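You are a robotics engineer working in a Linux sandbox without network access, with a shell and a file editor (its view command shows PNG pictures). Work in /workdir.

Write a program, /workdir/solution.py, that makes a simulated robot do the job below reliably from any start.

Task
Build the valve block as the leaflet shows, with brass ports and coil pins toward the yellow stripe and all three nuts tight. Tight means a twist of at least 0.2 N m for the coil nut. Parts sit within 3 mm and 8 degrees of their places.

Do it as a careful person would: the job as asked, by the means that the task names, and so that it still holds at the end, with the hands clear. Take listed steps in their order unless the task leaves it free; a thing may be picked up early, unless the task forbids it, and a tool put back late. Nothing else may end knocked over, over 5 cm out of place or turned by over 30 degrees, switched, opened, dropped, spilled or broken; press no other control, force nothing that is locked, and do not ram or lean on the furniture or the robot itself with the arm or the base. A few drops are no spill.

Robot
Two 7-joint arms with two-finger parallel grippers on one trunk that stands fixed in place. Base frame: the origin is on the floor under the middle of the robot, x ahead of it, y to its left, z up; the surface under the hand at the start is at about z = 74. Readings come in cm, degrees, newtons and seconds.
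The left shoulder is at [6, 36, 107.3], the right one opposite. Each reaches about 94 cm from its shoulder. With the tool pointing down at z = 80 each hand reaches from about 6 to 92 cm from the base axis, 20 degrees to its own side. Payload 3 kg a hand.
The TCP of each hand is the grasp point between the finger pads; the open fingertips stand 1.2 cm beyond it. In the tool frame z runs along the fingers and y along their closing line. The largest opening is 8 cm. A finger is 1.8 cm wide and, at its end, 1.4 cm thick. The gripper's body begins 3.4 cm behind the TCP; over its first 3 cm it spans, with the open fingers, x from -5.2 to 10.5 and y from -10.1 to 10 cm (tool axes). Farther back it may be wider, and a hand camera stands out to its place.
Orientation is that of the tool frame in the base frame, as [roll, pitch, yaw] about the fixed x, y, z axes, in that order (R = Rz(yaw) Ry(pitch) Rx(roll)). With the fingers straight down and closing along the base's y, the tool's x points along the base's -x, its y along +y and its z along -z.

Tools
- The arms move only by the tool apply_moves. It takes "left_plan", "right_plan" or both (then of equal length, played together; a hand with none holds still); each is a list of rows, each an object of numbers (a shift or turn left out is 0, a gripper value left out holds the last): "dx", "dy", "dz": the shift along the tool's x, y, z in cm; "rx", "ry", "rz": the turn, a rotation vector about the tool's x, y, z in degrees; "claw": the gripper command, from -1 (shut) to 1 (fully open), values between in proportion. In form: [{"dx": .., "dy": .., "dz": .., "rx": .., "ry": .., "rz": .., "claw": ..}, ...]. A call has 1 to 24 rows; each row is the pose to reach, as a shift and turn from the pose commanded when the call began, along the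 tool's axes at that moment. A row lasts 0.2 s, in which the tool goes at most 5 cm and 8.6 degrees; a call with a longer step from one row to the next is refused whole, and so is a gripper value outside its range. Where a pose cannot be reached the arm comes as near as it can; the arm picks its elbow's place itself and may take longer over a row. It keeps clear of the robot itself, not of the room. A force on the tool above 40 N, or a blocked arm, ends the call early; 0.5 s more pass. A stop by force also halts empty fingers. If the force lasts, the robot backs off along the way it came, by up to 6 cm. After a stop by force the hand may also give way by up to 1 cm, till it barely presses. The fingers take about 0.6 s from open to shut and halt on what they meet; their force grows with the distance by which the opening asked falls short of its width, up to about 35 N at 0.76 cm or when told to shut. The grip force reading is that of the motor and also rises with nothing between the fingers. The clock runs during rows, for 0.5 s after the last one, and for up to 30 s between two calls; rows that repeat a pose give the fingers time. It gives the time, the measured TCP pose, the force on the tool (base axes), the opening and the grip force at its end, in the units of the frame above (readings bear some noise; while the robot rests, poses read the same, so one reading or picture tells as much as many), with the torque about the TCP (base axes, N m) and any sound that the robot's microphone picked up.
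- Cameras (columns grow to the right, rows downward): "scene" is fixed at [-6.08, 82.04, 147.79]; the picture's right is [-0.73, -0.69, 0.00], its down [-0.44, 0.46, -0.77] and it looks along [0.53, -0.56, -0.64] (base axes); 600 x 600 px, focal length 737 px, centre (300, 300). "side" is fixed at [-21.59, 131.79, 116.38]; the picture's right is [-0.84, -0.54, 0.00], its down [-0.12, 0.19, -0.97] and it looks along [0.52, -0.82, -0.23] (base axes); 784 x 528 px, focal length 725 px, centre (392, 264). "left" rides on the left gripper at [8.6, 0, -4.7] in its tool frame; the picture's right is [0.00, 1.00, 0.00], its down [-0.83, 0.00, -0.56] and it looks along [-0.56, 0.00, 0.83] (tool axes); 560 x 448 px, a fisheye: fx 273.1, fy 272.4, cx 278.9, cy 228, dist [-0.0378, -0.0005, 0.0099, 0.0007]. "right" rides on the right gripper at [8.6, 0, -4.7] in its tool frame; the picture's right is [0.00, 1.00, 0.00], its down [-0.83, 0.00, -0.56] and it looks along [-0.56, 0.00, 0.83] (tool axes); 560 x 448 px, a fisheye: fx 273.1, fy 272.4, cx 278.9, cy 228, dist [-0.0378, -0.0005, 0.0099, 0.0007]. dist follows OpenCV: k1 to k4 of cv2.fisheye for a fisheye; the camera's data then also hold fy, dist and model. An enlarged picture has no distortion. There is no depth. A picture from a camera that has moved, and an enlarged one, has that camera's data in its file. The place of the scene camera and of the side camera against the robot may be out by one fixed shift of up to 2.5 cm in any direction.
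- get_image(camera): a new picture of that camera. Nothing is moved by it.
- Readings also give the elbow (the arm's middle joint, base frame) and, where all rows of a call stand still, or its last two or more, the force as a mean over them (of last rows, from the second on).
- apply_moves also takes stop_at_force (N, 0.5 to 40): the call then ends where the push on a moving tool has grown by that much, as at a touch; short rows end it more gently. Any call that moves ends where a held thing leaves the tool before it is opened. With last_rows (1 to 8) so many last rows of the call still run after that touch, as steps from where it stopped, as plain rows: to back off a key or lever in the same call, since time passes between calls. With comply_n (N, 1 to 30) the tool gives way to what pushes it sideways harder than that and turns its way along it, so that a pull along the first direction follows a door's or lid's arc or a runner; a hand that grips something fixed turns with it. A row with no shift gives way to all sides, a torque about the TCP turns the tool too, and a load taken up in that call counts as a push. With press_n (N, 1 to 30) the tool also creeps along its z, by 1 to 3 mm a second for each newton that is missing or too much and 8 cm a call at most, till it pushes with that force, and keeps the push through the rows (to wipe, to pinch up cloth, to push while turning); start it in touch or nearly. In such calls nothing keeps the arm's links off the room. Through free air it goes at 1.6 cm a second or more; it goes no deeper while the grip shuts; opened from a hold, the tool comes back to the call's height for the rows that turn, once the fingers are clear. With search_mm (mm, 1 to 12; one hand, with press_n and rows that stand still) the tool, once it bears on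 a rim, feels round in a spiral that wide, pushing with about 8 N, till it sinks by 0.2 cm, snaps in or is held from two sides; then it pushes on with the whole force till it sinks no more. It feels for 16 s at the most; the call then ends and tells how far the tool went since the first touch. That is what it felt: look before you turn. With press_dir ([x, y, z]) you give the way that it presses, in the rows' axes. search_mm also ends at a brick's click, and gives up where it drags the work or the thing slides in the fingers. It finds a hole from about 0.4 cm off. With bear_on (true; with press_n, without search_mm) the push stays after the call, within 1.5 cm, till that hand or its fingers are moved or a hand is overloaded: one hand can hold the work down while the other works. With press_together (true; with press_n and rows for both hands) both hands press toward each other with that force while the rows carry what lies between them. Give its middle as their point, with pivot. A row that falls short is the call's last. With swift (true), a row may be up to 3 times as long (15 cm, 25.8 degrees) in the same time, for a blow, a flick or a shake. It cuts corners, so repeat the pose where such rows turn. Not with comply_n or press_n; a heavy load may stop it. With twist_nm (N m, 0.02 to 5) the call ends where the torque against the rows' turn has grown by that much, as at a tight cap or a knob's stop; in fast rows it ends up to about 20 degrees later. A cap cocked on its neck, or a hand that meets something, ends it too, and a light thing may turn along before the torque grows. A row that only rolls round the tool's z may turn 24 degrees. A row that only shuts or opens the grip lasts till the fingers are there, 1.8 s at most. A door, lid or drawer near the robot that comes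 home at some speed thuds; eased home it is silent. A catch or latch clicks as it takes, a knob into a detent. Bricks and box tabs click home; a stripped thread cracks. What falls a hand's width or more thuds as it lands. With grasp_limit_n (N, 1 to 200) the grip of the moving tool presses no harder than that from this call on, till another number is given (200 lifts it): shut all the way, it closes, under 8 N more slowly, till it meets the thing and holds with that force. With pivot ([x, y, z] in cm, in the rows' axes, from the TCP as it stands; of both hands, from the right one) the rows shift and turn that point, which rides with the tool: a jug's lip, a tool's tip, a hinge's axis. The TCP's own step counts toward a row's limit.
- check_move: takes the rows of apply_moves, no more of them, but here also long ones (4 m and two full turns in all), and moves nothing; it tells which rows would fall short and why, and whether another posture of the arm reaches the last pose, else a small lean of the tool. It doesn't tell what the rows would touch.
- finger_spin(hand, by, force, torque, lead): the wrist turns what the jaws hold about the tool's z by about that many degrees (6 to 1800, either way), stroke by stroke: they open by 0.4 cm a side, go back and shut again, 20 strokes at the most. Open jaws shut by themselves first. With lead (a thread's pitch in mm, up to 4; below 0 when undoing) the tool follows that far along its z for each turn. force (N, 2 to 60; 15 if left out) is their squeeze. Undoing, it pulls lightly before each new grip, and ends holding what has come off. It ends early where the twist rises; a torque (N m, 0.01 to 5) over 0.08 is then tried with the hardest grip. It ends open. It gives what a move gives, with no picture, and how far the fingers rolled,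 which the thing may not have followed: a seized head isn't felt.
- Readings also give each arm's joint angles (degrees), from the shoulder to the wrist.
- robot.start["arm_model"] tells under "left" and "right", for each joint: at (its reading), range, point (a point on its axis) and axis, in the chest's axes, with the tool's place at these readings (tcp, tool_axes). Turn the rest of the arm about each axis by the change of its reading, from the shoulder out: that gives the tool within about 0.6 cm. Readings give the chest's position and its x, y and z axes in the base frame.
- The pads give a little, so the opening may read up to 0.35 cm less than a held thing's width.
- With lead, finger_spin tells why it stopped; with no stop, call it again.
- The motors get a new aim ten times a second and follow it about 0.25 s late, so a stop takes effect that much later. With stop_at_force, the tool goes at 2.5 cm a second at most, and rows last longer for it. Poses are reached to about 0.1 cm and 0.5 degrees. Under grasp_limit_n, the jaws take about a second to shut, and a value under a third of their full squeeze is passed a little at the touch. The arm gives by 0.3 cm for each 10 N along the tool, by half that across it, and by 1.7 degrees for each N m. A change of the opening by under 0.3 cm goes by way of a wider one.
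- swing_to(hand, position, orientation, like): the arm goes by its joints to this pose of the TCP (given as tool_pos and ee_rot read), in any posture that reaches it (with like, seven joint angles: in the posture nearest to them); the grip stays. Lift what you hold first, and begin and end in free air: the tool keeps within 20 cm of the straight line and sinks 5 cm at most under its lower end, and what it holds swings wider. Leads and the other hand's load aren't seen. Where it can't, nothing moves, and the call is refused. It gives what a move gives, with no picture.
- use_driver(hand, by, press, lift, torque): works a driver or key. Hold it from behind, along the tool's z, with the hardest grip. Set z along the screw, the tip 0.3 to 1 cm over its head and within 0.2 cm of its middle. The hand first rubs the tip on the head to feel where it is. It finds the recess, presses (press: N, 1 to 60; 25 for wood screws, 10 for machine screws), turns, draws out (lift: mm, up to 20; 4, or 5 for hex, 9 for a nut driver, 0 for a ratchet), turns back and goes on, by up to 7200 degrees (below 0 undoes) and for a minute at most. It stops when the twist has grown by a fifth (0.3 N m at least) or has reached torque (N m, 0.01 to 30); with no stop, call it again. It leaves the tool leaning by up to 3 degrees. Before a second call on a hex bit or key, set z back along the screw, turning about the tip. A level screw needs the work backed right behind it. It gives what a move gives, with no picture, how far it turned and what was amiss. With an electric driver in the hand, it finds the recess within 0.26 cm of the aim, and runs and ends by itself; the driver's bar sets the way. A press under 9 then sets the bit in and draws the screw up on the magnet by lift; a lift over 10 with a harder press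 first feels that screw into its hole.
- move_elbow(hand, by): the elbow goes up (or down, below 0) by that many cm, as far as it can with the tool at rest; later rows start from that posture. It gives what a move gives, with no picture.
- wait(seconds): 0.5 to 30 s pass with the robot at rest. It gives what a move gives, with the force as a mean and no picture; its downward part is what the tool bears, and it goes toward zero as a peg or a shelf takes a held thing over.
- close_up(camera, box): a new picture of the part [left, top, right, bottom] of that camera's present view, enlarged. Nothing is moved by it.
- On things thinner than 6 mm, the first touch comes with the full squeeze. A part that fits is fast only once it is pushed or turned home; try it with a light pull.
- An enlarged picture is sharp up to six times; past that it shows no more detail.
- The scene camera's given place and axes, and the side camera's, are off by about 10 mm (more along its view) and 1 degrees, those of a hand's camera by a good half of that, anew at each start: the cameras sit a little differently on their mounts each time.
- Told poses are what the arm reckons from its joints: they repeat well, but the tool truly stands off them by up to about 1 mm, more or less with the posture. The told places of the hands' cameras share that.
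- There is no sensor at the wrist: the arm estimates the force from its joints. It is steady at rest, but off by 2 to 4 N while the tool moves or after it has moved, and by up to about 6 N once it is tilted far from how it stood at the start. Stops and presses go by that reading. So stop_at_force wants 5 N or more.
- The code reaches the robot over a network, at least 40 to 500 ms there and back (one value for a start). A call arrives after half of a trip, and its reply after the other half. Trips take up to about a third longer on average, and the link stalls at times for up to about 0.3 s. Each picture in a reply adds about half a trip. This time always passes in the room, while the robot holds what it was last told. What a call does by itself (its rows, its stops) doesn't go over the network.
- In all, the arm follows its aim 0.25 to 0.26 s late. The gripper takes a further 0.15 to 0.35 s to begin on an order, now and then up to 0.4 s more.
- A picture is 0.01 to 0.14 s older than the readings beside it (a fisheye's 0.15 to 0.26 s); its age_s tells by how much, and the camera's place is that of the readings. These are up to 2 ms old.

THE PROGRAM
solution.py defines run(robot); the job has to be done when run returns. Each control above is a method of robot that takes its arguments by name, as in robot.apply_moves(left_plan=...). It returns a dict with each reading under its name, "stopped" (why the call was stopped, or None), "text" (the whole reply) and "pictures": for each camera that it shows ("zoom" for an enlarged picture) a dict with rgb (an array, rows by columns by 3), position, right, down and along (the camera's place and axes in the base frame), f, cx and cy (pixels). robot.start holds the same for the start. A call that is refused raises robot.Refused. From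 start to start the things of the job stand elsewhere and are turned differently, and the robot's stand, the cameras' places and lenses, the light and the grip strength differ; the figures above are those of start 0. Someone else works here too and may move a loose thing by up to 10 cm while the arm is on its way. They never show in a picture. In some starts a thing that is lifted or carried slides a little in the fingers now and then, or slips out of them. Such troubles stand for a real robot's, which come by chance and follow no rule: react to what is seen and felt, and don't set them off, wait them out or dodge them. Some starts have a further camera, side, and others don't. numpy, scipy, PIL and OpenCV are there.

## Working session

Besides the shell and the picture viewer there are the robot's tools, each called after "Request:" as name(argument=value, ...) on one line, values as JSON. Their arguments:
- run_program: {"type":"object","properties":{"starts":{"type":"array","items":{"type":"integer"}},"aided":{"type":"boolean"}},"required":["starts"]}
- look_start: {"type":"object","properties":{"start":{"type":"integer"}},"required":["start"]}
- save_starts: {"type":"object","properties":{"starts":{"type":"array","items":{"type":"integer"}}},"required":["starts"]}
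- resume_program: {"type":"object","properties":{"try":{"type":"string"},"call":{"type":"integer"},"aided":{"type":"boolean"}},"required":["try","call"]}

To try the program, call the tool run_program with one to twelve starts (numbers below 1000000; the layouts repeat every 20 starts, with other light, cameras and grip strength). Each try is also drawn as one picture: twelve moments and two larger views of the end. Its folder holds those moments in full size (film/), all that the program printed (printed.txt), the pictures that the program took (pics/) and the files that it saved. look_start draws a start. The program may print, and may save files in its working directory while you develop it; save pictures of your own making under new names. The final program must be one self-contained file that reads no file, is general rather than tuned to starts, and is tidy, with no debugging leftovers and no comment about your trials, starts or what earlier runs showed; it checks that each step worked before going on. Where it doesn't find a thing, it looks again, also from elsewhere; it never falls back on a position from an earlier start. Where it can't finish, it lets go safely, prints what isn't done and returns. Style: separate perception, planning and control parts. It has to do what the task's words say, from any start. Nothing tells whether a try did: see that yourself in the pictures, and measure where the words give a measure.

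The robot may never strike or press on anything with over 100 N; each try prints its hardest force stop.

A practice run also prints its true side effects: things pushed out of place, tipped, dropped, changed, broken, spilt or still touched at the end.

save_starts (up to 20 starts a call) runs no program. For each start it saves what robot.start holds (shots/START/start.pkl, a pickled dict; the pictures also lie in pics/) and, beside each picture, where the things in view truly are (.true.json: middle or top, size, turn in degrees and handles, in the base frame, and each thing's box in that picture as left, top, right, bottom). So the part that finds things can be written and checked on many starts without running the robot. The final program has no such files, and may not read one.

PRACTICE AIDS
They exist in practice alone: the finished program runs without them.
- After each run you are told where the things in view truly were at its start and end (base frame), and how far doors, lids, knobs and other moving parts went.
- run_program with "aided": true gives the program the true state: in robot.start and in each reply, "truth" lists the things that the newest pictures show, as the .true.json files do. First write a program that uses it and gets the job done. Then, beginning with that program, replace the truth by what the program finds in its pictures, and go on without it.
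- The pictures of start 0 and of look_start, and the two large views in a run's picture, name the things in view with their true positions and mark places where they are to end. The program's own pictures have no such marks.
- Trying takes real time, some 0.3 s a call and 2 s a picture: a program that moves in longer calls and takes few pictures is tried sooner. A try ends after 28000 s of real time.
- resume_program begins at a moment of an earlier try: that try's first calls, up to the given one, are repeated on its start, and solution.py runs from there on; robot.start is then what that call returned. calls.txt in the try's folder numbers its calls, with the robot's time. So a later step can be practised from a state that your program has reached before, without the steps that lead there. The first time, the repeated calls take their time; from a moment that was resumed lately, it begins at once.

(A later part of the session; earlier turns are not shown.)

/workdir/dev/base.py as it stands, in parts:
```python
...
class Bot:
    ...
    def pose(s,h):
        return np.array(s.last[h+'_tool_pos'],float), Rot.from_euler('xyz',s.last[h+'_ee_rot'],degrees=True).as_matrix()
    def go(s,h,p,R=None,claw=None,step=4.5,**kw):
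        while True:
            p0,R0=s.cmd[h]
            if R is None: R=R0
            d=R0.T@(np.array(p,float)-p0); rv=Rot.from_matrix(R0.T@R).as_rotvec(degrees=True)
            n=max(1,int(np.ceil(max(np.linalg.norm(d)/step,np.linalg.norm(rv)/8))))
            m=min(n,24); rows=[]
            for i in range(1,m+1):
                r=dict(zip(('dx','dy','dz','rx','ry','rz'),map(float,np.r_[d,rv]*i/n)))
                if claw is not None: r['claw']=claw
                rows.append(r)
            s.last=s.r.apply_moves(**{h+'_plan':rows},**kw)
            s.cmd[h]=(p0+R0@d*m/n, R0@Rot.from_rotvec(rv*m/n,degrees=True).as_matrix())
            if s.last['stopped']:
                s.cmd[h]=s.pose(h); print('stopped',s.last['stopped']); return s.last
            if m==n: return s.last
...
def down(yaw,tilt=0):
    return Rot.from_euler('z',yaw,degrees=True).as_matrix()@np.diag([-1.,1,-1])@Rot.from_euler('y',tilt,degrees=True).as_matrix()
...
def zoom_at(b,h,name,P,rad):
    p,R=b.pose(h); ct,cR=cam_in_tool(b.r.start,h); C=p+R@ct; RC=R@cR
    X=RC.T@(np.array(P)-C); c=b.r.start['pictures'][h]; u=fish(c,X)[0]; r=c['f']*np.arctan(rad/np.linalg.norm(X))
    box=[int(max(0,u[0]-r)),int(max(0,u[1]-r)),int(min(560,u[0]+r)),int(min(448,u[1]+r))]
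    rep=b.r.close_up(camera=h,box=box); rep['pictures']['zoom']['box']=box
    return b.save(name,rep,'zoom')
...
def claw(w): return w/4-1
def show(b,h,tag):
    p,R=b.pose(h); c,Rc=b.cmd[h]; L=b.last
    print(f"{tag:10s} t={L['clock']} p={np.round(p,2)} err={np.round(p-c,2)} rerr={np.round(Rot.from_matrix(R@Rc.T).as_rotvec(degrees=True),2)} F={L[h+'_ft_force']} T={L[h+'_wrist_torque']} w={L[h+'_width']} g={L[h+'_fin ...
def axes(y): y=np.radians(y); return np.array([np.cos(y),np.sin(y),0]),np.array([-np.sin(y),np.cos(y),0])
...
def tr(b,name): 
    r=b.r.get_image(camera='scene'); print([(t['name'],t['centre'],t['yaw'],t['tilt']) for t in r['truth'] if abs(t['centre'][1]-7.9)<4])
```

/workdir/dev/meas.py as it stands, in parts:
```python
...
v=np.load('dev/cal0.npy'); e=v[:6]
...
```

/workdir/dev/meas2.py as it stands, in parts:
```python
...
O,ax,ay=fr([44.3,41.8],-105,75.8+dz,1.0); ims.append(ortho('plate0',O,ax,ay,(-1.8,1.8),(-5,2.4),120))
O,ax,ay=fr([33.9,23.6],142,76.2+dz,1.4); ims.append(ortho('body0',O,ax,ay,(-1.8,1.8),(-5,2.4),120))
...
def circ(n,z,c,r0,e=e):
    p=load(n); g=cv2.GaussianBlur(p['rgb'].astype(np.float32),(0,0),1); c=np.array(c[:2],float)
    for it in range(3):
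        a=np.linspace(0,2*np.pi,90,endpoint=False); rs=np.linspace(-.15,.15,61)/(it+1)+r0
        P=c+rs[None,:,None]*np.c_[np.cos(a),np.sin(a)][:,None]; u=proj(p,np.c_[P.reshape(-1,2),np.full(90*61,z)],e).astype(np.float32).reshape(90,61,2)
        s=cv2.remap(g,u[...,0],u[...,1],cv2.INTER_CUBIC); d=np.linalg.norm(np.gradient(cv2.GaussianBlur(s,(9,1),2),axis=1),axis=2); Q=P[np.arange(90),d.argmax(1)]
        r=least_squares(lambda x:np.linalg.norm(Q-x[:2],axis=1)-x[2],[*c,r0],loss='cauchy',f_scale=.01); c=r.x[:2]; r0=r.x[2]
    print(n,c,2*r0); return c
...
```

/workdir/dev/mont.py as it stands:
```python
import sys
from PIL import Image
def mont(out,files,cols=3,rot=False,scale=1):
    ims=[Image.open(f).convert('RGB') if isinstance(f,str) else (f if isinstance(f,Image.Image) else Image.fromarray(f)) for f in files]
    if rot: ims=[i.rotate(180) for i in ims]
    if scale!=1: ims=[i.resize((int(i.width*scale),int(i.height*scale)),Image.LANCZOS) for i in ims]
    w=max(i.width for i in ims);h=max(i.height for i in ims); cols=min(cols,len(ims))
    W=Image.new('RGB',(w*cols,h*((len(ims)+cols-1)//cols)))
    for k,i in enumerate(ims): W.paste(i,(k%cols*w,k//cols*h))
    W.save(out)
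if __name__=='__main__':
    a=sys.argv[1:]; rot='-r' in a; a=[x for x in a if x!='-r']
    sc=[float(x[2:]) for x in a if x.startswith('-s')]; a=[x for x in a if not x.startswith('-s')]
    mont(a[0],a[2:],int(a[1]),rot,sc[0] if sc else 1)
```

View /workdir/view/a.png

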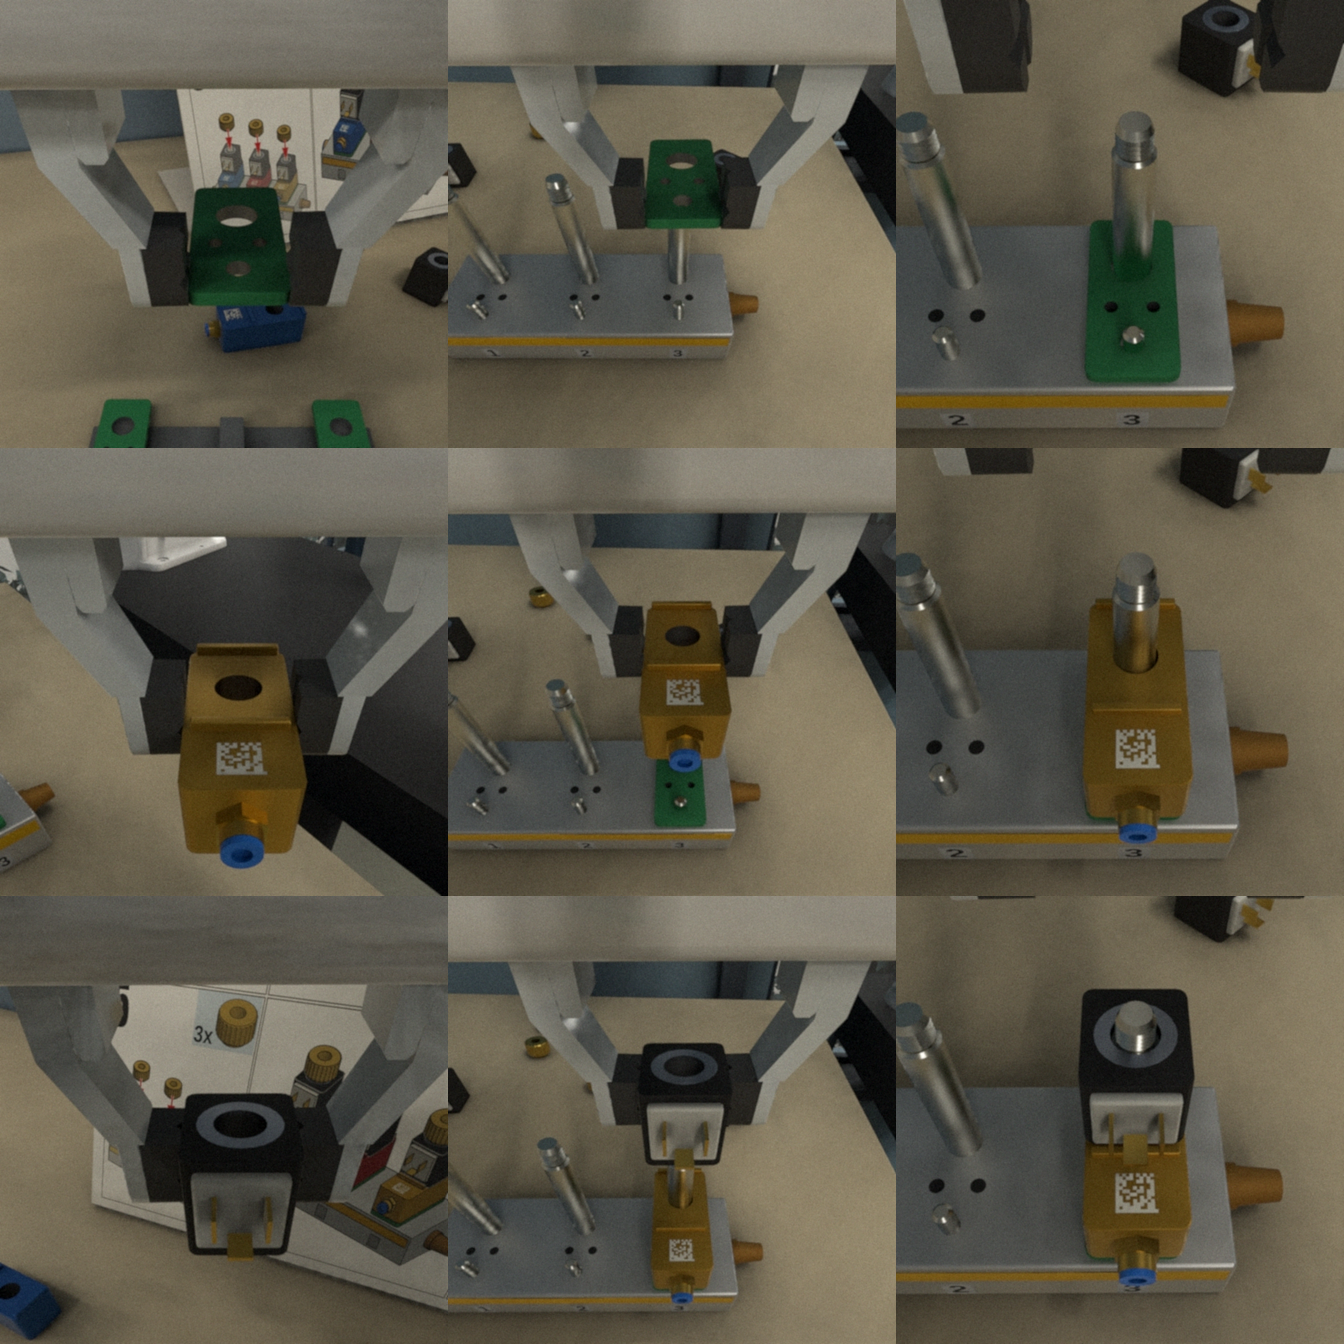

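```bash
cd /workdir; cat > dev/meas3.py <<'E'
import cal0; cal0.D='runs/004_start0/'
from meas import *
exec(open('dev/meas2.py').read().split('# circle sizes')[1].split('O,ax,ay=fr')[0])
circ('nut',75.56,[50.7,-11.9],.55); circ('nut',75.56,[50.7,-11.9],1.25)
E
python3 dev/meas3.py
cat dev/base.py > solution.py; cat >> solution.py <<'E'
def run(robot):
    b=Bot(robot); h='left'
    b.go('right',[45,-30,100])
    b.go('left',[50,25,108])
    MY=-176.254; ax,ay=axes(MY); post=np.array([47.208,8.52,76.868])+1.6*ay+5.5*ax
    b.go(h,post+10*Z,down(MY+90),claw=claw(2.8))
    for gy in (-3.8,-3.5,-3.2,-2.9,-2.6,-2,-1,0,1,2,2.6,2.9,3.2,3.5,3.8):
        b.go(h,post+gy*ay+4*Z)
        b.go(h,post+gy*ay+1*Z,step=.15,stop_at_force=5); show(b,h,f'gy{gy}'); print('    post top at tool z',round(b.pose(h)[0][2]-83.068,2))
        b.go(h,post+gy*ay+4*Z)
E
```

```text
nut [ 50.829 -11.989] 1.0691001370107713
nut [ 50.792 -11.992] 2.531958386092331
```

Request:
run_program(starts=[0], aided=true)

```text
start 0: the program ran to its end; ended at 104 s after 48 calls; force stops 0; side effects: none; picture: runs/005_start0/film.png
truly, at the start (base frame, cm): valve manifold middle [46.7, 7.9, 78.5], turned -176.0 degrees; seal plate middle [45.9, 47.8, 75.6], turned -105.0 degrees; valve body middle [54.1, 37.5, 75.2], turned 178.0 degrees; solenoid coil middle [55.1, 21.7, 75.4], turned -62.0 degrees; seal plate middle [44.3, 41.8, 75.6], turned -105.0 degrees; valve body middle [43.5, 62.4, 75.2], turned 20.0 degrees; solenoid coil middle [65.1, -7.8, 75.4], turned -173.0 degrees; seal plate middle [42.7, 35.8, 75.6], turned -105.0 degrees; valve body middle [33.9, 23.6, 75.2], turned 142.0 degrees; solenoid coil middle [37.9, -7.9, 75.4], turned -131.0 degrees; coil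 nut middle [50.7, -11.9, 74.7], turned -179.0 degrees; coil nut middle [60.3, -25.1, 74.7], turned -169.0 degrees; coil nut middle [59.5, -18.7, 74.7], turned -62.0 degrees; leaflet middle [75.5, 18.6, 87.3], turned -86.0 degrees; seal rest middle [44.3, 41.8, 74.7], turned -105.0 degrees
truly, at the end (base frame, cm): valve manifold middle [46.7, 8.0, 78.5], turned -177.0 degrees; seal plate middle [45.9, 47.8, 75.6], turned -105.0 degrees; valve body middle [54.1, 37.5, 75.2], turned 178.0 degrees; solenoid coil middle [55.1, 21.7, 75.4], turned -62.0 degrees; seal plate middle [44.3, 41.8, 75.6], turned -105.0 degrees; valve body middle [43.5, 62.4, 75.2], turned 20.0 degrees; solenoid coil middle [65.1, -7.8, 75.4], turned -173.0 degrees; seal plate middle [42.7, 35.8, 75.6], turned -105.0 degrees; valve body middle [33.9, 23.6, 75.2], turned 142.0 degrees; solenoid coil middle [37.9, -7.9, 75.4], turned -131.0 degrees; coil nut middle [50.7, -11.9, 74.7], turned -179.0 degrees; coil nut middle [60.3, -25.1, 74.7], turned -169.0 degrees; coil nut middle [59.5, -18.7, 74.7], turned -62.0 degrees; leaflet middle [75.5, 18.6, 87.3], turned -86.0 degrees; seal rest middle [44.3, 41.8, 74.7], turned -105.0 degrees
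row's line, as far along as the tool got
gy1        t=61.5 p=[41.94  5.53 79.64] err=[0. 0. 0.] rerr=[0. 0. 0.] F=[-1.0, -0.5, 0.4] T=[-0.04, 0.0, 0.09] w=2.81 g=0.0 stopped in row 11 (left hand): the force on the tool changed by as much as was asked; the commanded pose now lies on the row's line, as far along as the tool got {'stopped in row 11 (left hand)': "the force on the tool changed by as much as was asked; the commanded pose now lies on the row's line, as far along as the tool got"}
    post top at tool z -3.43
stopped stopped in row 11 (left hand): the force on the tool changed by as much as was asked; the commanded pose now lies on the row's line, as far along as the tool got
gy2        t=66.6 p=[41.99  4.6  79.48] err=[0. 0. 0.] rerr=[0. 0. 0.] F=[-1.0, 0.0, 1.8] T=[-0.13, -0.04, 0.06] w=2.81 g=0.0 stopped in row 11 (left hand): the force on the tool changed by as much as was asked; the commanded pose now lies on the row's line, as far along as the tool got {'stopped in row 11 (left hand)': "the force on the tool changed by as much as was asked; the commanded pose now lies on the row's line, as far along as the tool got"}
    post top at tool z -3.59
gy2.6      t=73.6 p=[41.97  3.94 78.06] err=[-0.02 -0.03  0.19] rerr=[0. 0. 0.] F=[-1.1, -0.4, 3.0] T=[0.07, 0.04, 0.05] w=2.81 g=0.0  
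    post top at tool z -5.01
stopped stopped in row 20 (left hand): the force on the tool changed by as much as was asked; the commanded pose now lies on the row's line, as far along as the tool got
gy2.9      t=80.9 p=[41.97  3.64 78.04] err=[0. 0. 0.] rerr=[0. 0. 0.] F=[-2.1, 0.6, 1.3] T=[-0.21, -0.15, 0.11] w=2.81 g=0.0 stopped in row 20 (left hand): the force on the tool changed by as much as was asked; the commanded pose now lies on the row's line, as far along as the tool got {'stopped in row 20 (left hand)': "the force on the tool changed by as much as was asked; the commanded pose now lies on the row's line, as far along as the tool got"}
    post top at tool z -5.03
gy3.2      t=88.1 p=[41.99  3.38 77.92] err=[-0.04  0.01  0.05] rerr=[0. 0. 0.] F=[0.1, 0.1, -0.1] T=[-0.06, 0.09, -0.14] w=2.81 g=0.1  
    post top at tool z -5.15
gy3.5      t=95.3 p=[42.02  3.12 77.87] err=[-0.03  0.05  0.  ] rerr=[0. 0. 0.] F=[-1.4, -1.1, -0.3] T=[0.04, -0.09, -0.09] w=2.81 g=0.1  
    post top at tool z -5.2
gy3.8      t=102.9 p=[42.07  2.78 77.88] err=[-0.    0.01  0.01] rerr=[0. 0. 0.] F=[-1.1, 0.0, 0.7] T=[-0.13, -0.19, 0.15] w=2.81 g=0.1  
    post top at tool z -5.19
```

```bash
cd /workdir; d=$(ls -d runs/* | tail -1); grep -v ^stopped $d/printed.txt| cut -c1-150 
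```

```text
gy-3.8     t=12.7 p=[41.65 10.3  78.54] err=[0. 0. 0.] rerr=[0. 0. 0.] F=[-0.2, 0.4, 0.8] T=[-0.19, 0.02, 0.07] w=2.81 g=0.1 stopped in row 18 (left h
    post top at tool z -4.53
gy-3.5     t=19.4 p=[41.61 10.11 78.53] err=[0. 0. 0.] rerr=[0. 0. 0.] F=[-0.3, 0.3, 0.5] T=[-0.09, 0.06, 0.09] w=2.81 g=0.0 stopped in row 18 (left h
    post top at tool z -4.54
gy-3.2     t=26.1 p=[41.55  9.66 78.54] err=[0. 0. 0.] rerr=[0. 0. 0.] F=[-1.3, -1.0, -0.8] T=[0.02, 0.02, 0.16] w=2.81 g=0.0 stopped in row 18 (left 
    post top at tool z -4.53
gy-2.9     t=32.8 p=[41.64  9.48 78.53] err=[0. 0. 0.] rerr=[0. 0. 0.] F=[-0.2, -0.2, 0.3] T=[-0.1, 0.05, 0.1] w=2.81 g=0.0 stopped in row 18 (left ha
    post top at tool z -4.54
gy-2.6     t=40.3 p=[41.67  9.15 78.06] err=[0. 0. 0.] rerr=[0. 0. 0.] F=[-1.3, 0.0, 0.8] T=[-0.03, -0.05, 0.01] w=2.81 g=0.1 stopped in row 21 (left 
    post top at tool z -5.01
gy-2       t=45.6 p=[41.67  8.58 79.56] err=[0. 0. 0.] rerr=[0. 0. 0.] F=[-0.8, -0.2, 0.9] T=[0.08, -0.06, 0.13] w=2.81 g=0.1 stopped in row 11 (left 
    post top at tool z -3.51
gy-1       t=51.0 p=[41.77  7.51 79.64] err=[0. 0. 0.] rerr=[0. 0. 0.] F=[-0.9, -0.6, 0.1] T=[-0.04, -0.05, 0.17] w=2.81 g=0.0 stopped in row 11 (left
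    post top at tool z -3.43
gy0        t=56.2 p=[41.79  6.62 79.63] err=[0. 0. 0.] rerr=[0. 0. 0.] F=[-1.5, 0.5, 0.3] T=[-0.19, -0.06, -0.04] w=2.81 g=0.0 stopped in row 11 (left
    post top at tool z -3.44
gy1        t=61.5 p=[41.94  5.53 79.64] err=[0. 0. 0.] rerr=[0. 0. 0.] F=[-1.0, -0.5, 0.4] T=[-0.04, 0.0, 0.09] w=2.81 g=0.0 stopped in row 11 (left h
    post top at tool z -3.43
gy2        t=66.6 p=[41.99  4.6  79.48] err=[0. 0. 0.] rerr=[0. 0. 0.] F=[-1.0, 0.0, 1.8] T=[-0.13, -0.04, 0.06] w=2.81 g=0.0 stopped in row 11 (left 
    post top at tool z -3.59
gy2.6      t=73.6 p=[41.97  3.94 78.06] err=[-0.02 -0.03  0.19] rerr=[0. 0. 0.] F=[-1.1, -0.4, 3.0] T=[0.07, 0.04, 0.05] w=2.81 g=0.0  
    post top at tool z -5.01
gy2.9      t=80.9 p=[41.97  3.64 78.04] err=[0. 0. 0.] rerr=[0. 0. 0.] F=[-2.1, 0.6, 1.3] T=[-0.21, -0.15, 0.11] w=2.81 g=0.0 stopped in row 20 (left 
    post top at tool z -5.03
gy3.2      t=88.1 p=[41.99  3.38 77.92] err=[-0.04  0.01  0.05] rerr=[0. 0. 0.] F=[0.1, 0.1, -0.1] T=[-0.06, 0.09, -0.14] w=2.81 g=0.1  
    post top at tool z -5.15
gy3.5      t=95.3 p=[42.02  3.12 77.87] err=[-0.03  0.05  0.  ] rerr=[0. 0. 0.] F=[-1.4, -1.1, -0.3] T=[0.04, -0.09, -0.09] w=2.81 g=0.1  
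    post top at tool z -5.2
gy3.8      t=102.9 p=[42.07  2.78 77.88] err=[-0.    0.01  0.01] rerr=[0. 0. 0.] F=[-1.1, 0.0, 0.7] T=[-0.13, -0.19, 0.15] w=2.81 g=0.1  
    post top at tool z -5.19
```

```bash
cd /workdir; cat > dev/meas3.py <<'E'
import cal0; cal0.D='runs/004_start0/'
from meas import *
exec(open('dev/meas2.py').read().split('# circle sizes')[1].split('O,ax,ay=fr')[0])
ax,ay=axes(v[9]); O=v[6:9]
print(O+5.5*ax+1.6*ay, O+.65*ax, O-.65*ax)
for n in('plate_done','body_done','coil_done'):
  for s in(1,-1): circ(n,O[2],O+s*.65*ax,.24)
circ('coil_done',O[2]+5.4,O+5.5*ax+1.6*ay,1.05)
circ('coil_done',O[2]+6.2,O+5.5*ax+1.6*ay,.4)
E
python3 dev/meas3.py
sed -i "s/print('stopped',s.last\['stopped'\]); //; s/,L\['stopped'\] or '',{k/,(L['stopped'] or '')[:70],{k/; s/not k.startswith(('left_'/not k.startswith(('stopped','left_'/" dev/base.py
cat dev/base.py > solution.py; cat >> solution.py <<'E'
def run(robot):
    b=Bot(robot); h='left'
    r=robot.get_image(camera=h); robot.start['pictures']=r['pictures']
    g=np.array([50.81,-11.99,74.06+1.5])
    b.go(h,g+3*Z,claw=claw(4.2)); b.go(h,g,step=.5); show(b,h,'at')
    b.go(h,g,claw=-1); show(b,h,'shut')
    b.go(h,g*[1,1,0]+88*Z,step=2); show(b,h,'lift')
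    p,R=b.pose(h); zoom_at(b,h,'nut_held',p+R@[0,0,.7],2.5)
    t=np.array([41.78,6.56,76.868+1.5])
    b.go(h,t+9.6*Z,down(-86))
    c=np.zeros(3)
    for z in (8,7,6.5):
        b.go(h,t+z*Z+c,step=.5); show(b,h,'hover'); c-=.6*(b.pose(h)[0]-(t+z*Z))
    p,R=b.pose(h); zoom_at(b,h,'nut_hover',p+R@[0,0,2],4)
    for z in (6.1,5.9,5.7,5.5):
        b.go(h,t+z*Z+c,step=.1,stop_at_force=6); show(b,h,f'z{z}'); print('     off',np.round(b.pose(h)[0]-t,2))
        if b.last['stopped'] or b.last[h+'_ft_force'][2]>4: break
    p,R=b.pose(h); zoom_at(b,h,'nut_on',p+R@[0,0,2],4); tr(b,'')
    for i in range(5):
        b.last=robot.finger_spin(hand=h,by=540,lead=1.5,torque=0.3); show(b,h,'spin'); print(b.last['left_ee_rot'],b.last['left_joint angles'], b.last['stopped']); tr(b,'')
        p,R=b.pose(h); zoom_at(b,h,f'nut_spin{i}',p+R@[0,0,2],4)
        if b.last['stopped']: break
    print(b.last['text'])
    b.cmd[h]=b.pose(h); b.go(h,b.pose(h)[0]+6*Z)
E
```

```text
[41.824  6.564 76.868] [46.559  8.477 76.868] [47.856  8.562 76.868]
plate_done [46.534  8.466] 0.4777829102395042
plate_done [47.828  8.558] 0.4771537775735357
body_done [46.533  8.465] 0.4761149609367982
body_done [47.828  8.551] 0.47613605759274935
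coil_done [46.518  8.468] 0.4769985443731908
coil_done [47.814  8.555] 0.4765007175308499
coil_done [41.809  6.516] 2.1078305807378896
coil_done [41.817  6.545] 0.7993265838969607
```

Request:
resume_program(try="004_start0", call=78, aided=true)

```text
start 0: the program ran to its end; ended at 372 s after 31 calls; force stops 0; side effects: none; picture: runs/006_start0/film.png
truly, at the start (base frame, cm): valve manifold middle [46.7, 7.9, 78.5], turned -176.0 degrees; seal plate middle [45.9, 47.8, 75.6], turned -105.0 degrees; valve body middle [54.1, 37.5, 75.2], turned 178.0 degrees; solenoid coil middle [55.1, 21.7, 75.4], turned -62.0 degrees; seal plate middle [44.3, 41.8, 75.6], turned -105.0 degrees; valve body middle [43.5, 62.4, 75.2], turned 20.0 degrees; solenoid coil middle [65.1, -7.8, 75.4], turned -173.0 degrees; seal plate middle [42.7, 35.8, 75.6], turned -105.0 degrees; valve body middle [33.9, 23.6, 75.2], turned 142.0 degrees; solenoid coil middle [37.9, -7.9, 75.4], turned -131.0 degrees; coil nut middle [50.7, -11.9, 74.7], turned -179.0 degrees; coil nut middle [60.3, -25.1, 74.7], turned -169.0 degrees; coil nut middle [59.5, -18.7, 74.7], turned -62.0 degrees; leaflet middle [75.5, 18.6, 87.3], turned -86.0 degrees; seal rest middle [44.3, 41.8, 74.7], turned -105.0 degrees
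truly, at the end (base frame, cm): valve manifold middle [39.7, 2.6, 78.5], turned 59.0 degrees; seal plate middle [45.9, 47.8, 75.6], turned -105.0 degrees; valve body middle [54.1, 37.5, 75.2], turned 178.0 degrees; solenoid coil middle [41.8, 7.0, 80.8], turned 58.0 degrees; seal plate middle [42.2, 6.8, 77.0], turned 59.0 degrees; valve body middle [43.5, 62.4, 75.2], turned 20.0 degrees; solenoid coil middle [65.1, -7.8, 75.4], turned -173.0 degrees; seal plate middle [42.7, 35.8, 75.6], turned -105.0 degrees; valve body middle [42.6, 6.6, 78.4], turned 59.0 degrees; solenoid coil middle [37.1, -8.6, 75.4], turned -118.0 degrees; coil nut middle [41.4, 7.3, 82.9], turned -67.0 degrees; coil nut middle [60.3, -25.1, 74.7], turned -169.0 degrees; coil nut middle [59.5, -18.7, 74.7], turned -62.0 degrees; leaflet middle [75.5, 18.6, 87.3], turned -86.0 degrees; seal rest middle [44.3, 41.8, 74.7], turned -105.0 degrees
.8, 0.2, -86.6] [-22.8, 23.0, 57.1, 142.3, -39.3, 31.2, -199.3] None
[('valve manifold', [46.5, 7.9, 78.5], -177.0, 0), ('solenoid coil', [41.6, 7.2, 80.8], -177.0, 0), ('seal plate', [41.6, 7.6, 77.0], -177.0, 0), ('valve body', [41.5, 8.1, 78.4], -177.0, 0), ('coil nut', [41.7, 6.7, 83.2], 101.0, 0)]
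spin       t=253.4 p=[41.5   6.94 84.18] err=[-0.28  0.38 -0.38] rerr=[-1.400e-01 -3.200e-01  1.791e+02] F=[-1.7, -2.0, -1.3] T=[0.11, -0.13, -0.03] w=3.98 g=0.1  {'fingers rolled': 540.0, 'strokes': 4}
[-179.7, 0.3, -87.0] [-24.9, 23.7, 58.8, 142.7, -42.1, 31.5, -197.8] None
[('valve manifold', [46.3, 8.0, 78.5], -178.0, 0), ('solenoid coil', [41.5, 7.4, 80.8], -178.0, 0), ('seal plate', [41.5, 7.8, 77.0], -178.0, 0), ('valve body', [41.4, 8.3, 78.4], -178.0, 0), ('coil nut', [41.5, 6.8, 83.0], -72.0, 0)]
spin       t=325.0 p=[41.46  7.25 84.27] err=[-0.32  0.69 -0.29] rerr=[  -0.15   -1.06 -144.4 ] F=[-1.2, -1.0, 0.4] T=[0.09, 0.07, -0.03] w=3.85 g=0.0  {'fingers rolled': 505.0, 'strokes': 8}
[179.8, -0.6, -50.5] [-21.3, 20.2, 55.1, 144.2, -35.8, 28.2, -166.1] None
[('solenoid coil', [41.9, 7.0, 80.8], 61.0, 0), ('seal plate', [42.2, 6.8, 77.0], 62.0, 0), ('valve body', [42.7, 6.6, 78.4], 62.0, 0), ('coil nut', [41.4, 7.3, 82.9], -63.0, 0)]
spin       t=369.1 p=[41.5   7.16 84.4 ] err=[-0.28  0.6  -0.16] rerr=[   0.29   -0.74 -144.4 ] F=[0.5, -1.5, -0.3] T=[0.11, 0.05, 0.0] w=3.87 g=0.0  {'fingers rolled': 540.0, 'strokes': 4}
[-179.8, -0.5, -50.5] [-21.0, 19.9, 55.1, 144.0, -36.0, 28.5, -165.7] None
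[('solenoid coil', [41.8, 7.0, 80.8], 58.0, 0), ('seal plate', [42.2, 6.8, 77.0], 59.0, 0), ('valve body', [42.6, 6.6, 78.4], 59.0, 0), ('coil nut', [41.4, 7.3, 82.9], -67.0, 0)]
clock: 369.1
left_tool_pos: [41.5, 7.16, 84.4]
left_ee_rot: [-179.8, -0.5, -50.5]
left_ft_force: [0.5, -1.5, -0.3]
left_mean force: [0.71, -1.54, -0.51]
left_wrist_torque: [0.11, 0.05, 0.0]
left_width: 3.87
left_finger_force: 0.0
left_joint angles: [-21.0, 19.9, 55.1, 144.0, -36.0, 28.5, -165.7]
left_elbow: [22.61, 35.09, 135.41]
right_tool_pos: [44.96, -30.02, 100.01]
right_ee_rot: [180.0, 0.0, -179.9]
right_ft_force: [-0.4, -1.4, -0.5]
right_mean force: [-0.35, -1.4, -0.51]
right_wrist_torque: [0.1, -0.15, -0.24]
right_width: 8.01
right_finger_force: 0.0
right_joint angles: [10.7, -21.2, -2.0, 152.3, -0.9, 48.9, 9.4]
right_elbow: [2.41, -37.0, 139.7]
chest position: [-0.0, 0.01, 107.29]
chest axes: [[1.0, 0.0, 0.0], [0.0, 1.0, 0.0], [0.0, 0.0, 1.0]]
fingers rolled: 540.0
strokes: 4
```

```bash
cd /workdir; d=$(ls -d runs/* | tail -1); echo $d; cut -c1-420 $d/printed.txt; cd $d; python3 ../../dev/mont.py -r -s0.7 ../../view/a.png 4 nut_{held,hover,on,spin*}.png
```

```text
runs/006_start0
at         t=118.1 p=[ 50.83 -12.02  75.6 ] err=[ 0.02 -0.03  0.04] rerr=[-0.  -0.  -0.1] F=[0.0, -0.7, -0.4] T=[-0.05, 0.06, 0.05] w=4.16 g=0.1  
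shut       t=120.0 p=[ 50.83 -12.    75.6 ] err=[ 0.02 -0.01  0.04] rerr=[-0.   0.1  0. ] F=[-0.5, -0.6, -1.0] T=[-0.07, 0.0, 0.05] w=2.52 g=35.4  
lift       t=122.2 p=[ 50.79 -11.97  87.97] err=[-0.02  0.02 -0.03] rerr=[0.1 0.1 0. ] F=[-1.6, -0.4, -1.2] T=[0.1, -0.16, -0.03] w=2.52 g=35.1  
hover      t=127.8 p=[41.88  6.6  86.34] err=[ 0.1   0.04 -0.03] rerr=[-0.22  0.29 -0.1 ] F=[-1.0, -0.5, -1.0] T=[0.01, -0.07, 0.08] w=2.52 g=35.8  
hover      t=129.2 p=[41.86  6.53 85.38] err=[ 0.14 -0.01 -0.  ] rerr=[-0.22  0.29 -0.1 ] F=[-0.3, 0.4, -1.5] T=[-0.12, -0.12, 0.05] w=2.52 g=34.4  
hover      t=130.4 p=[41.8   6.56 84.81] err=[ 0.13  0.01 -0.07] rerr=[-0.22  0.29 -0.1 ] F=[0.1, 0.2, -0.2] T=[-0.05, -0.03, -0.07] w=2.52 g=35.0  
z6.1       t=133.0 p=[41.78  6.56 84.55] err=[0.12 0.01 0.04] rerr=[-0.11  0.19 -0.1 ] F=[-2.3, -0.1, 1.9] T=[0.03, -0.22, -0.02] w=2.52 g=35.2  
     off [0.   0.   6.18]
z5.9       t=134.6 p=[41.78  6.56 84.56] err=[0. 0. 0.] rerr=[0. 0. 0.] F=[-0.4, -0.7, -1.3] T=[0.03, -0.14, -0.04] w=2.52 g=35.0 stopped in row 2 (left hand): the force on the tool changed by as much 
     off [0.   0.   6.19]
[('valve manifold', [46.6, 7.9, 78.5], -177.0, 0), ('solenoid coil', [41.7, 7.2, 80.8], -177.0, 0), ('seal plate', [41.7, 7.6, 77.0], -177.0, 0), ('valve body', [41.6, 8.1, 78.4], -177.0, 0), ('coil nut', [41.8, 6.7, 83.7], 96.0, 0)]
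spin       t=167.5 p=[41.75  6.65 84.37] err=[-0.03  0.09 -0.19] rerr=[ 9.500e-01 -9.000e-02  1.798e+02] F=[-0.7, 0.1, 0.0] T=[-0.08, 0.04, 0.03] w=4.06 g=0.1  {'fingers rolled': 540.0, 'strokes': 4}
[179.6, 0.2, -86.3] [-18.7, 20.4, 53.5, 142.6, -34.2, 29.8, -202.8] None
[('valve manifold', [46.5, 7.9, 78.5], -177.0, 0), ('solenoid coil', [41.6, 7.2, 80.8], -177.0, 0), ('seal plate', [41.7, 7.6, 77.0], -177.0, 0), ('valve body', [41.6, 8.1, 78.4], -177.0, 0), ('coil nut', [41.7, 6.7, 83.5], -83.0, 0)]
spin       t=210.0 p=[41.68  6.71 84.25] err=[-0.1   0.15 -0.31] rerr=[ 6.400e-01 -1.200e-01  1.795e+02] F=[-0.8, -1.0, -0.9] T=[-0.02, 0.05, 0.02] w=4.03 g=0.1  {'fingers rolled': 540.0, 'strokes': 4}
[179.8, 0.2, -86.6] [-22.8, 23.0, 57.1, 142.3, -39.3, 31.2, -199.3] None
[('valve manifold', [46.5, 7.9, 78.5], -177.0, 0), ('solenoid coil', [41.6, 7.2, 80.8], -177.0, 0), ('seal plate', [41.6, 7.6, 77.0], -177.0, 0), ('valve body', [41.5, 8.1, 78.4], -177.0, 0), ('coil nut', [41.7, 6.7, 83.2], 101.0, 0)]
spin       t=253.4 p=[41.5   6.94 84.18] err=[-0.28  0.38 -0.38] rerr=[-1.400e-01 -3.200e-01  1.791e+02] F=[-1.7, -2.0, -1.3] T=[0.11, -0.13, -0.03] w=3.98 g=0.1  {'fingers rolled': 540.0, 'strokes': 4}
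[-179.7, 0.3, -87.0] [-24.9, 23.7, 58.8, 142.7, -42.1, 31.5, -197.8] None
[('valve manifold', [46.3, 8.0, 78.5], -178.0, 0), ('solenoid coil', [41.5, 7.4, 80.8], -178.0, 0), ('seal plate', [41.5, 7.8, 77.0], -178.0, 0), ('valve body', [41.4, 8.3, 78.4], -178.0, 0), ('coil nut', [41.5, 6.8, 83.0], -72.0, 0)]
spin       t=325.0 p=[41.46  7.25 84.27] err=[-0.32  0.69 -0.29] rerr=[  -0.15   -1.06 -144.4 ] F=[-1.2, -1.0, 0.4] T=[0.09, 0.07, -0.03] w=3.85 g=0.0  {'fingers rolled': 505.0, 'strokes': 8}
[179.8, -0.6, -50.5] [-21.3, 20.2, 55.1, 144.2, -35.8, 28.2, -166.1] None
[('solenoid coil', [41.9, 7.0, 80.8], 61.0, 0), ('seal plate', [42.2, 6.8, 77.0], 62.0, 0), ('valve body', [42.7, 6.6, 78.4], 62.0, 0), ('coil nut', [41.4, 7.3, 82.9], -63.0, 0)]
spin       t=369.1 p=[41.5   7.16 84.4 ] err=[-0.28  0.6  -0.16] rerr=[   0.29   -0.74 -144.4 ] F=[0.5, -1.5, -0.3] T=[0.11, 0.05, 0.0] w=3.87 g=0.0  {'fingers rolled': 540.0, 'strokes': 4}
[-179.8, -0.5, -50.5] [-21.0, 19.9, 55.1, 144.0, -36.0, 28.5, -165.7] None
[('solenoid coil', [41.8, 7.0, 80.8], 58.0, 0), ('seal plate', [42.2, 6.8, 77.0], 59.0, 0), ('valve body', [42.6, 6.6, 78.4], 59.0, 0), ('coil nut', [41.4, 7.3, 82.9], -67.0, 0)]
clock: 369.1
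left_tool_pos: [41.5, 7.16, 84.4]
left_ee_rot: [-179.8, -0.5, -50.5]
left_ft_force: [0.5, -1.5, -0.3]
left_mean force: [0.71, -1.54, -0.51]
left_wrist_torque: [0.11, 0.05, 0.0]
left_width: 3.87
left_finger_force: 0.0
left_joint angles: [-21.0, 19.9, 55.1, 144.0, -36.0, 28.5, -165.7]
left_elbow: [22.61, 35.09, 135.41]
right_tool_pos: [44.96, -30.02, 100.01]
right_ee_rot: [180.0, 0.0, -179.9]
right_ft_force: [-0.4, -1.4, -0.5]
right_mean force: [-0.35, -1.4, -0.51]
right_wrist_torque: [0.1, -0.15, -0.24]
right_width: 8.01
right_finger_force: 0.0
right_joint angles: [10.7, -21.2, -2.0, 152.3, -0.9, 48.9, 9.4]
right_elbow: [2.41, -37.0, 139.7]
chest position: [-0.0, 0.01, 107.29]
chest axes: [[1.0, 0.0, 0.0], [0.0, 1.0, 0.0], [0.0, 0.0, 1.0]]
fingers rolled: 540.0
strokes: 4
```

```bash
cd /workdir; cat runs/006_start0/calls.txt | tail -32 | tr '\n' ';'
cat dev/base.py > solution.py; cat >> solution.py <<'E'
def tq(b):
    r=b.r.get_image(camera='scene'); print('      ',[(t['name'][-8:],t['centre'],t['yaw']) for t in r['truth'] if t['name']=='valve manifold' or t['centre'][2]>82 and t['name']=='coil nut'])
def run(robot):
    b=Bot(robot); h='left'
    def rows(L,**kw):
        b.last=robot.apply_moves(left_plan=L,**kw); L=b.last
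        print(L['clock'],L['left_tool_pos'],L['left_ee_rot'],L['left_ft_force'],L['left_wrist_torque'],L['left_width'],L['left_joint angles'][6],(L['stopped'] or '')[:90],[ (k,v) for k,v in L.items() if 'sound' in k or 'heard' in k])
    op=claw(3.6)
    rows([dict(dz=.1)])
    for s in range(9):
        rows([dict(claw=-1)]+[dict(dz=.075)]+[dict(dz=.075,rz=22.5*i) for i in range(1,9)]+[dict(dz=.075,rz=180)])
        rows([dict(claw=op)]+[dict(rz=-22.5*i) for i in range(1,9)])
        if s%2==0: tq(b)
    print('pressing')
    for s in range(4):
        rows([dict(claw=-1)])
        rows([dict(dz=.35),dict(dz=.7)])
        for k in range(6):
            rows([dict(rz=5*i) for i in range(1,5)])
        tq(b)
        rows([dict(dz=-.65)])
        rows([dict(claw=op)]+[dict(rz=-20*i) for i in range(1,7)])
E
```

```text
78 113.9 s apply_moves;79 114.3 s get_image;80 115.8 s apply_moves;81 118.1 s apply_moves;82 120.0 s apply_moves;83 122.2 s apply_moves;84 122.5 s close_up;85 126.2 s apply_moves;86 127.8 s apply_moves;87 129.2 s apply_moves;88 130.4 s apply_moves;89 130.8 s close_up;90 133.0 s apply_moves;91 134.6 s apply_moves;92 134.9 s close_up;93 135.7 s get_image;94 167.5 s finger_spin;95 167.8 s get_image;96 168.4 s close_up;97 210.0 s finger_spin;98 210.4 s get_image;99 210.9 s close_up;100 253.4 s finger_spin;101 253.8 s get_image;102 254.4 s close_up;103 325.0 s finger_spin;104 325.4 s get_image;105 325.9 s close_up;106 369.1 s finger_spin;107 369.5 s get_image;108 370.0 s close_up;109 371.9 s apply_moves;
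```

Request:
resume_program(try="006_start0", call=91, aided=true)

```text
start 0: the program ran to its end; ended at 268 s after 68 calls; force stops 3, the hardest at 40 N; side effects: none; picture: runs/007_start0/film.png
truly, at the start (base frame, cm): valve manifold middle [46.7, 7.9, 78.5], turned -176.0 degrees; seal plate middle [45.9, 47.8, 75.6], turned -105.0 degrees; valve body middle [54.1, 37.5, 75.2], turned 178.0 degrees; solenoid coil middle [55.1, 21.7, 75.4], turned -62.0 degrees; seal plate middle [44.3, 41.8, 75.6], turned -105.0 degrees; valve body middle [43.5, 62.4, 75.2], turned 20.0 degrees; solenoid coil middle [65.1, -7.8, 75.4], turned -173.0 degrees; seal plate middle [42.7, 35.8, 75.6], turned -105.0 degrees; valve body middle [33.9, 23.6, 75.2], turned 142.0 degrees; solenoid coil middle [37.9, -7.9, 75.4], turned -131.0 degrees; coil nut middle [50.7, -11.9, 74.7], turned -179.0 degrees; coil nut middle [60.3, -25.1, 74.7], turned -169.0 degrees; coil nut middle [59.5, -18.7, 74.7], turned -62.0 degrees; leaflet middle [75.5, 18.6, 87.3], turned -86.0 degrees; seal rest middle [44.3, 41.8, 74.7], turned -105.0 degrees
truly, at the end (base frame, cm): valve manifold middle [46.6, 6.7, 78.5], turned 170.0 degrees; seal plate middle [45.9, 47.8, 75.6], turned -105.0 degrees; valve body middle [54.1, 37.5, 75.2], turned 178.0 degrees; solenoid coil middle [41.8, 7.1, 80.8], turned 169.0 degrees; seal plate middle [41.8, 7.5, 77.0], turned 169.0 degrees; valve body middle [43.5, 62.4, 75.2], turned 20.0 degrees; solenoid coil middle [65.1, -7.8, 75.4], turned -173.0 degrees; seal plate middle [42.7, 35.8, 75.6], turned -105.0 degrees; valve body middle [41.9, 7.9, 78.4], turned 169.0 degrees; solenoid coil middle [37.9, -7.9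, 75.4], turned -131.0 degrees; coil nut middle [50.8, -12.0, 74.7], turned -170.0 degrees; coil nut middle [60.3, -25.1, 74.7], turned -169.0 degrees; coil nut middle [59.5, -18.7, 74.7], turned -62.0 degrees; leaflet middle [75.5, 18.6, 87.3], turned -86.0 degrees; seal rest middle [44.3, 41.8, 74.7], turned -105.0 degrees
.3, 16.2] [-0.08, 0.03, -0.05] 0.91 -1.3  []
       [('manifold', [46.7, 6.8, 78.5], 172.0)]
229.2 [41.75, 6.53, 83.57] [-179.9, 0.6, -170.5] [1.7, 0.3, 1.4] [-0.11, -0.03, -0.03] 0.91 -1.3  []
231.9 [41.73, 6.52, 83.7] [-179.7, -0.3, -50.2] [-1.7, 0.2, -0.2] [-0.19, -0.07, -0.16] 3.61 118.9  []
233.3 [41.71, 6.52, 83.68] [-179.8, -0.3, -50.7] [-1.1, 0.8, -0.5] [-0.23, 0.02, -0.23] 0.91 118.3  []
234.6 [41.71, 6.52, 83.68] [-179.7, -0.4, -50.7] [-4.4, 1.6, 17.9] [-0.14, 0.12, -0.22] 0.91 118.4  []
236.4 [41.73, 6.43, 83.58] [-179.6, -0.2, -70.6] [-1.5, -0.8, 14.9] [-0.13, 0.06, 0.05] 0.94 98.6  []
238.1 [41.69, 6.45, 83.57] [-179.6, -0.2, -90.3] [-7.3, 0.3, 14.7] [-0.12, 0.02, 0.11] 0.91 78.7  []
239.7 [41.65, 6.48, 83.45] [-179.7, 0.1, -110.7] [-6.8, -0.5, 11.8] [-0.04, 0.07, -0.11] 0.91 58.5  []
241.4 [41.67, 6.47, 83.42] [180.0, 0.1, -130.1] [-7.5, -0.9, 12.2] [-0.08, 0.03, 0.17] 0.94 39.1  []
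243.1 [41.66, 6.51, 83.42] [180.0, 0.0, -150.1] [-5.9, -0.8, 13.6] [0.05, 0.14, 0.25] 0.94 19.0  []
244.7 [41.65, 6.54, 83.41] [-180.0, 0.1, -170.2] [-4.7, 1.2, 13.3] [-0.05, 0.01, 0.1] 0.91 -1.2  []
       [('manifold', [46.8, 6.8, 78.5], 171.0)]
247.1 [41.7, 6.47, 83.55] [179.9, -0.2, -170.3] [-1.4, 0.9, -2.8] [-0.13, 0.11, 0.0] 0.91 -1.1  []
250.3 [41.7, 6.51, 83.56] [-179.7, -0.1, -50.5] [-1.3, -0.4, 0.0] [-0.04, 0.0, 0.02] 3.61 118.7  []
252.0 [41.72, 6.51, 83.58] [-179.7, -0.2, -50.5] [-0.4, -1.1, 0.1] [0.01, 0.04, 0.0] 0.91 118.6  []
253.2 [41.71, 6.51, 83.58] [-179.7, -0.2, -50.5] [-4.7, 0.0, 17.5] [0.07, 0.09, -0.02] 0.91 118.6  []
254.9 [41.75, 6.46, 83.57] [-179.7, -0.3, -70.6] [-2.7, -0.9, 17.7] [0.0, -0.14, 0.03] 0.94 98.4  []
256.7 [41.75, 6.49, 83.47] [-179.7, -0.1, -90.5] [-0.7, -1.0, 13.2] [0.06, 0.07, 0.1] 0.94 78.5  []
258.3 [41.73, 6.41, 83.43] [-179.7, 0.1, -110.6] [0.0, -1.7, 12.8] [-0.08, 0.17, 0.0] 0.91 58.5  []
259.8 [41.68, 6.38, 83.43] [179.8, 0.0, -116.5] [-2.5, -0.2, 0.2] [-0.01, -0.15, 0.08] 0.91 52.7 stopped in row 3 (left hand): the force on the tool passed its limit at 40 N (the readings []
261.4 [41.64, 6.4, 83.41] [180.0, 0.0, -136.7] [-1.0, -1.1, 0.6] [0.02, 0.14, -0.09] 0.94 32.5  []
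263.0 [41.67, 6.4, 83.41] [-180.0, -0.1, -156.6] [0.3, -0.2, -0.8] [0.01, 0.27, -0.01] 0.94 12.6  []
       [('manifold', [46.8, 6.7, 78.5], 171.0)]
264.6 [41.65, 6.43, 83.76] [179.8, -0.5, -156.6] [0.0, 0.5, -8.3] [-0.04, 0.41, -0.09] 0.94 12.7  []
267.8 [41.7, 6.43, 84.02] [-179.9, 0.0, -50.5] [-0.4, 0.1, -0.4] [-0.12, 0.07, 0.03] 3.64 118.7  []
```

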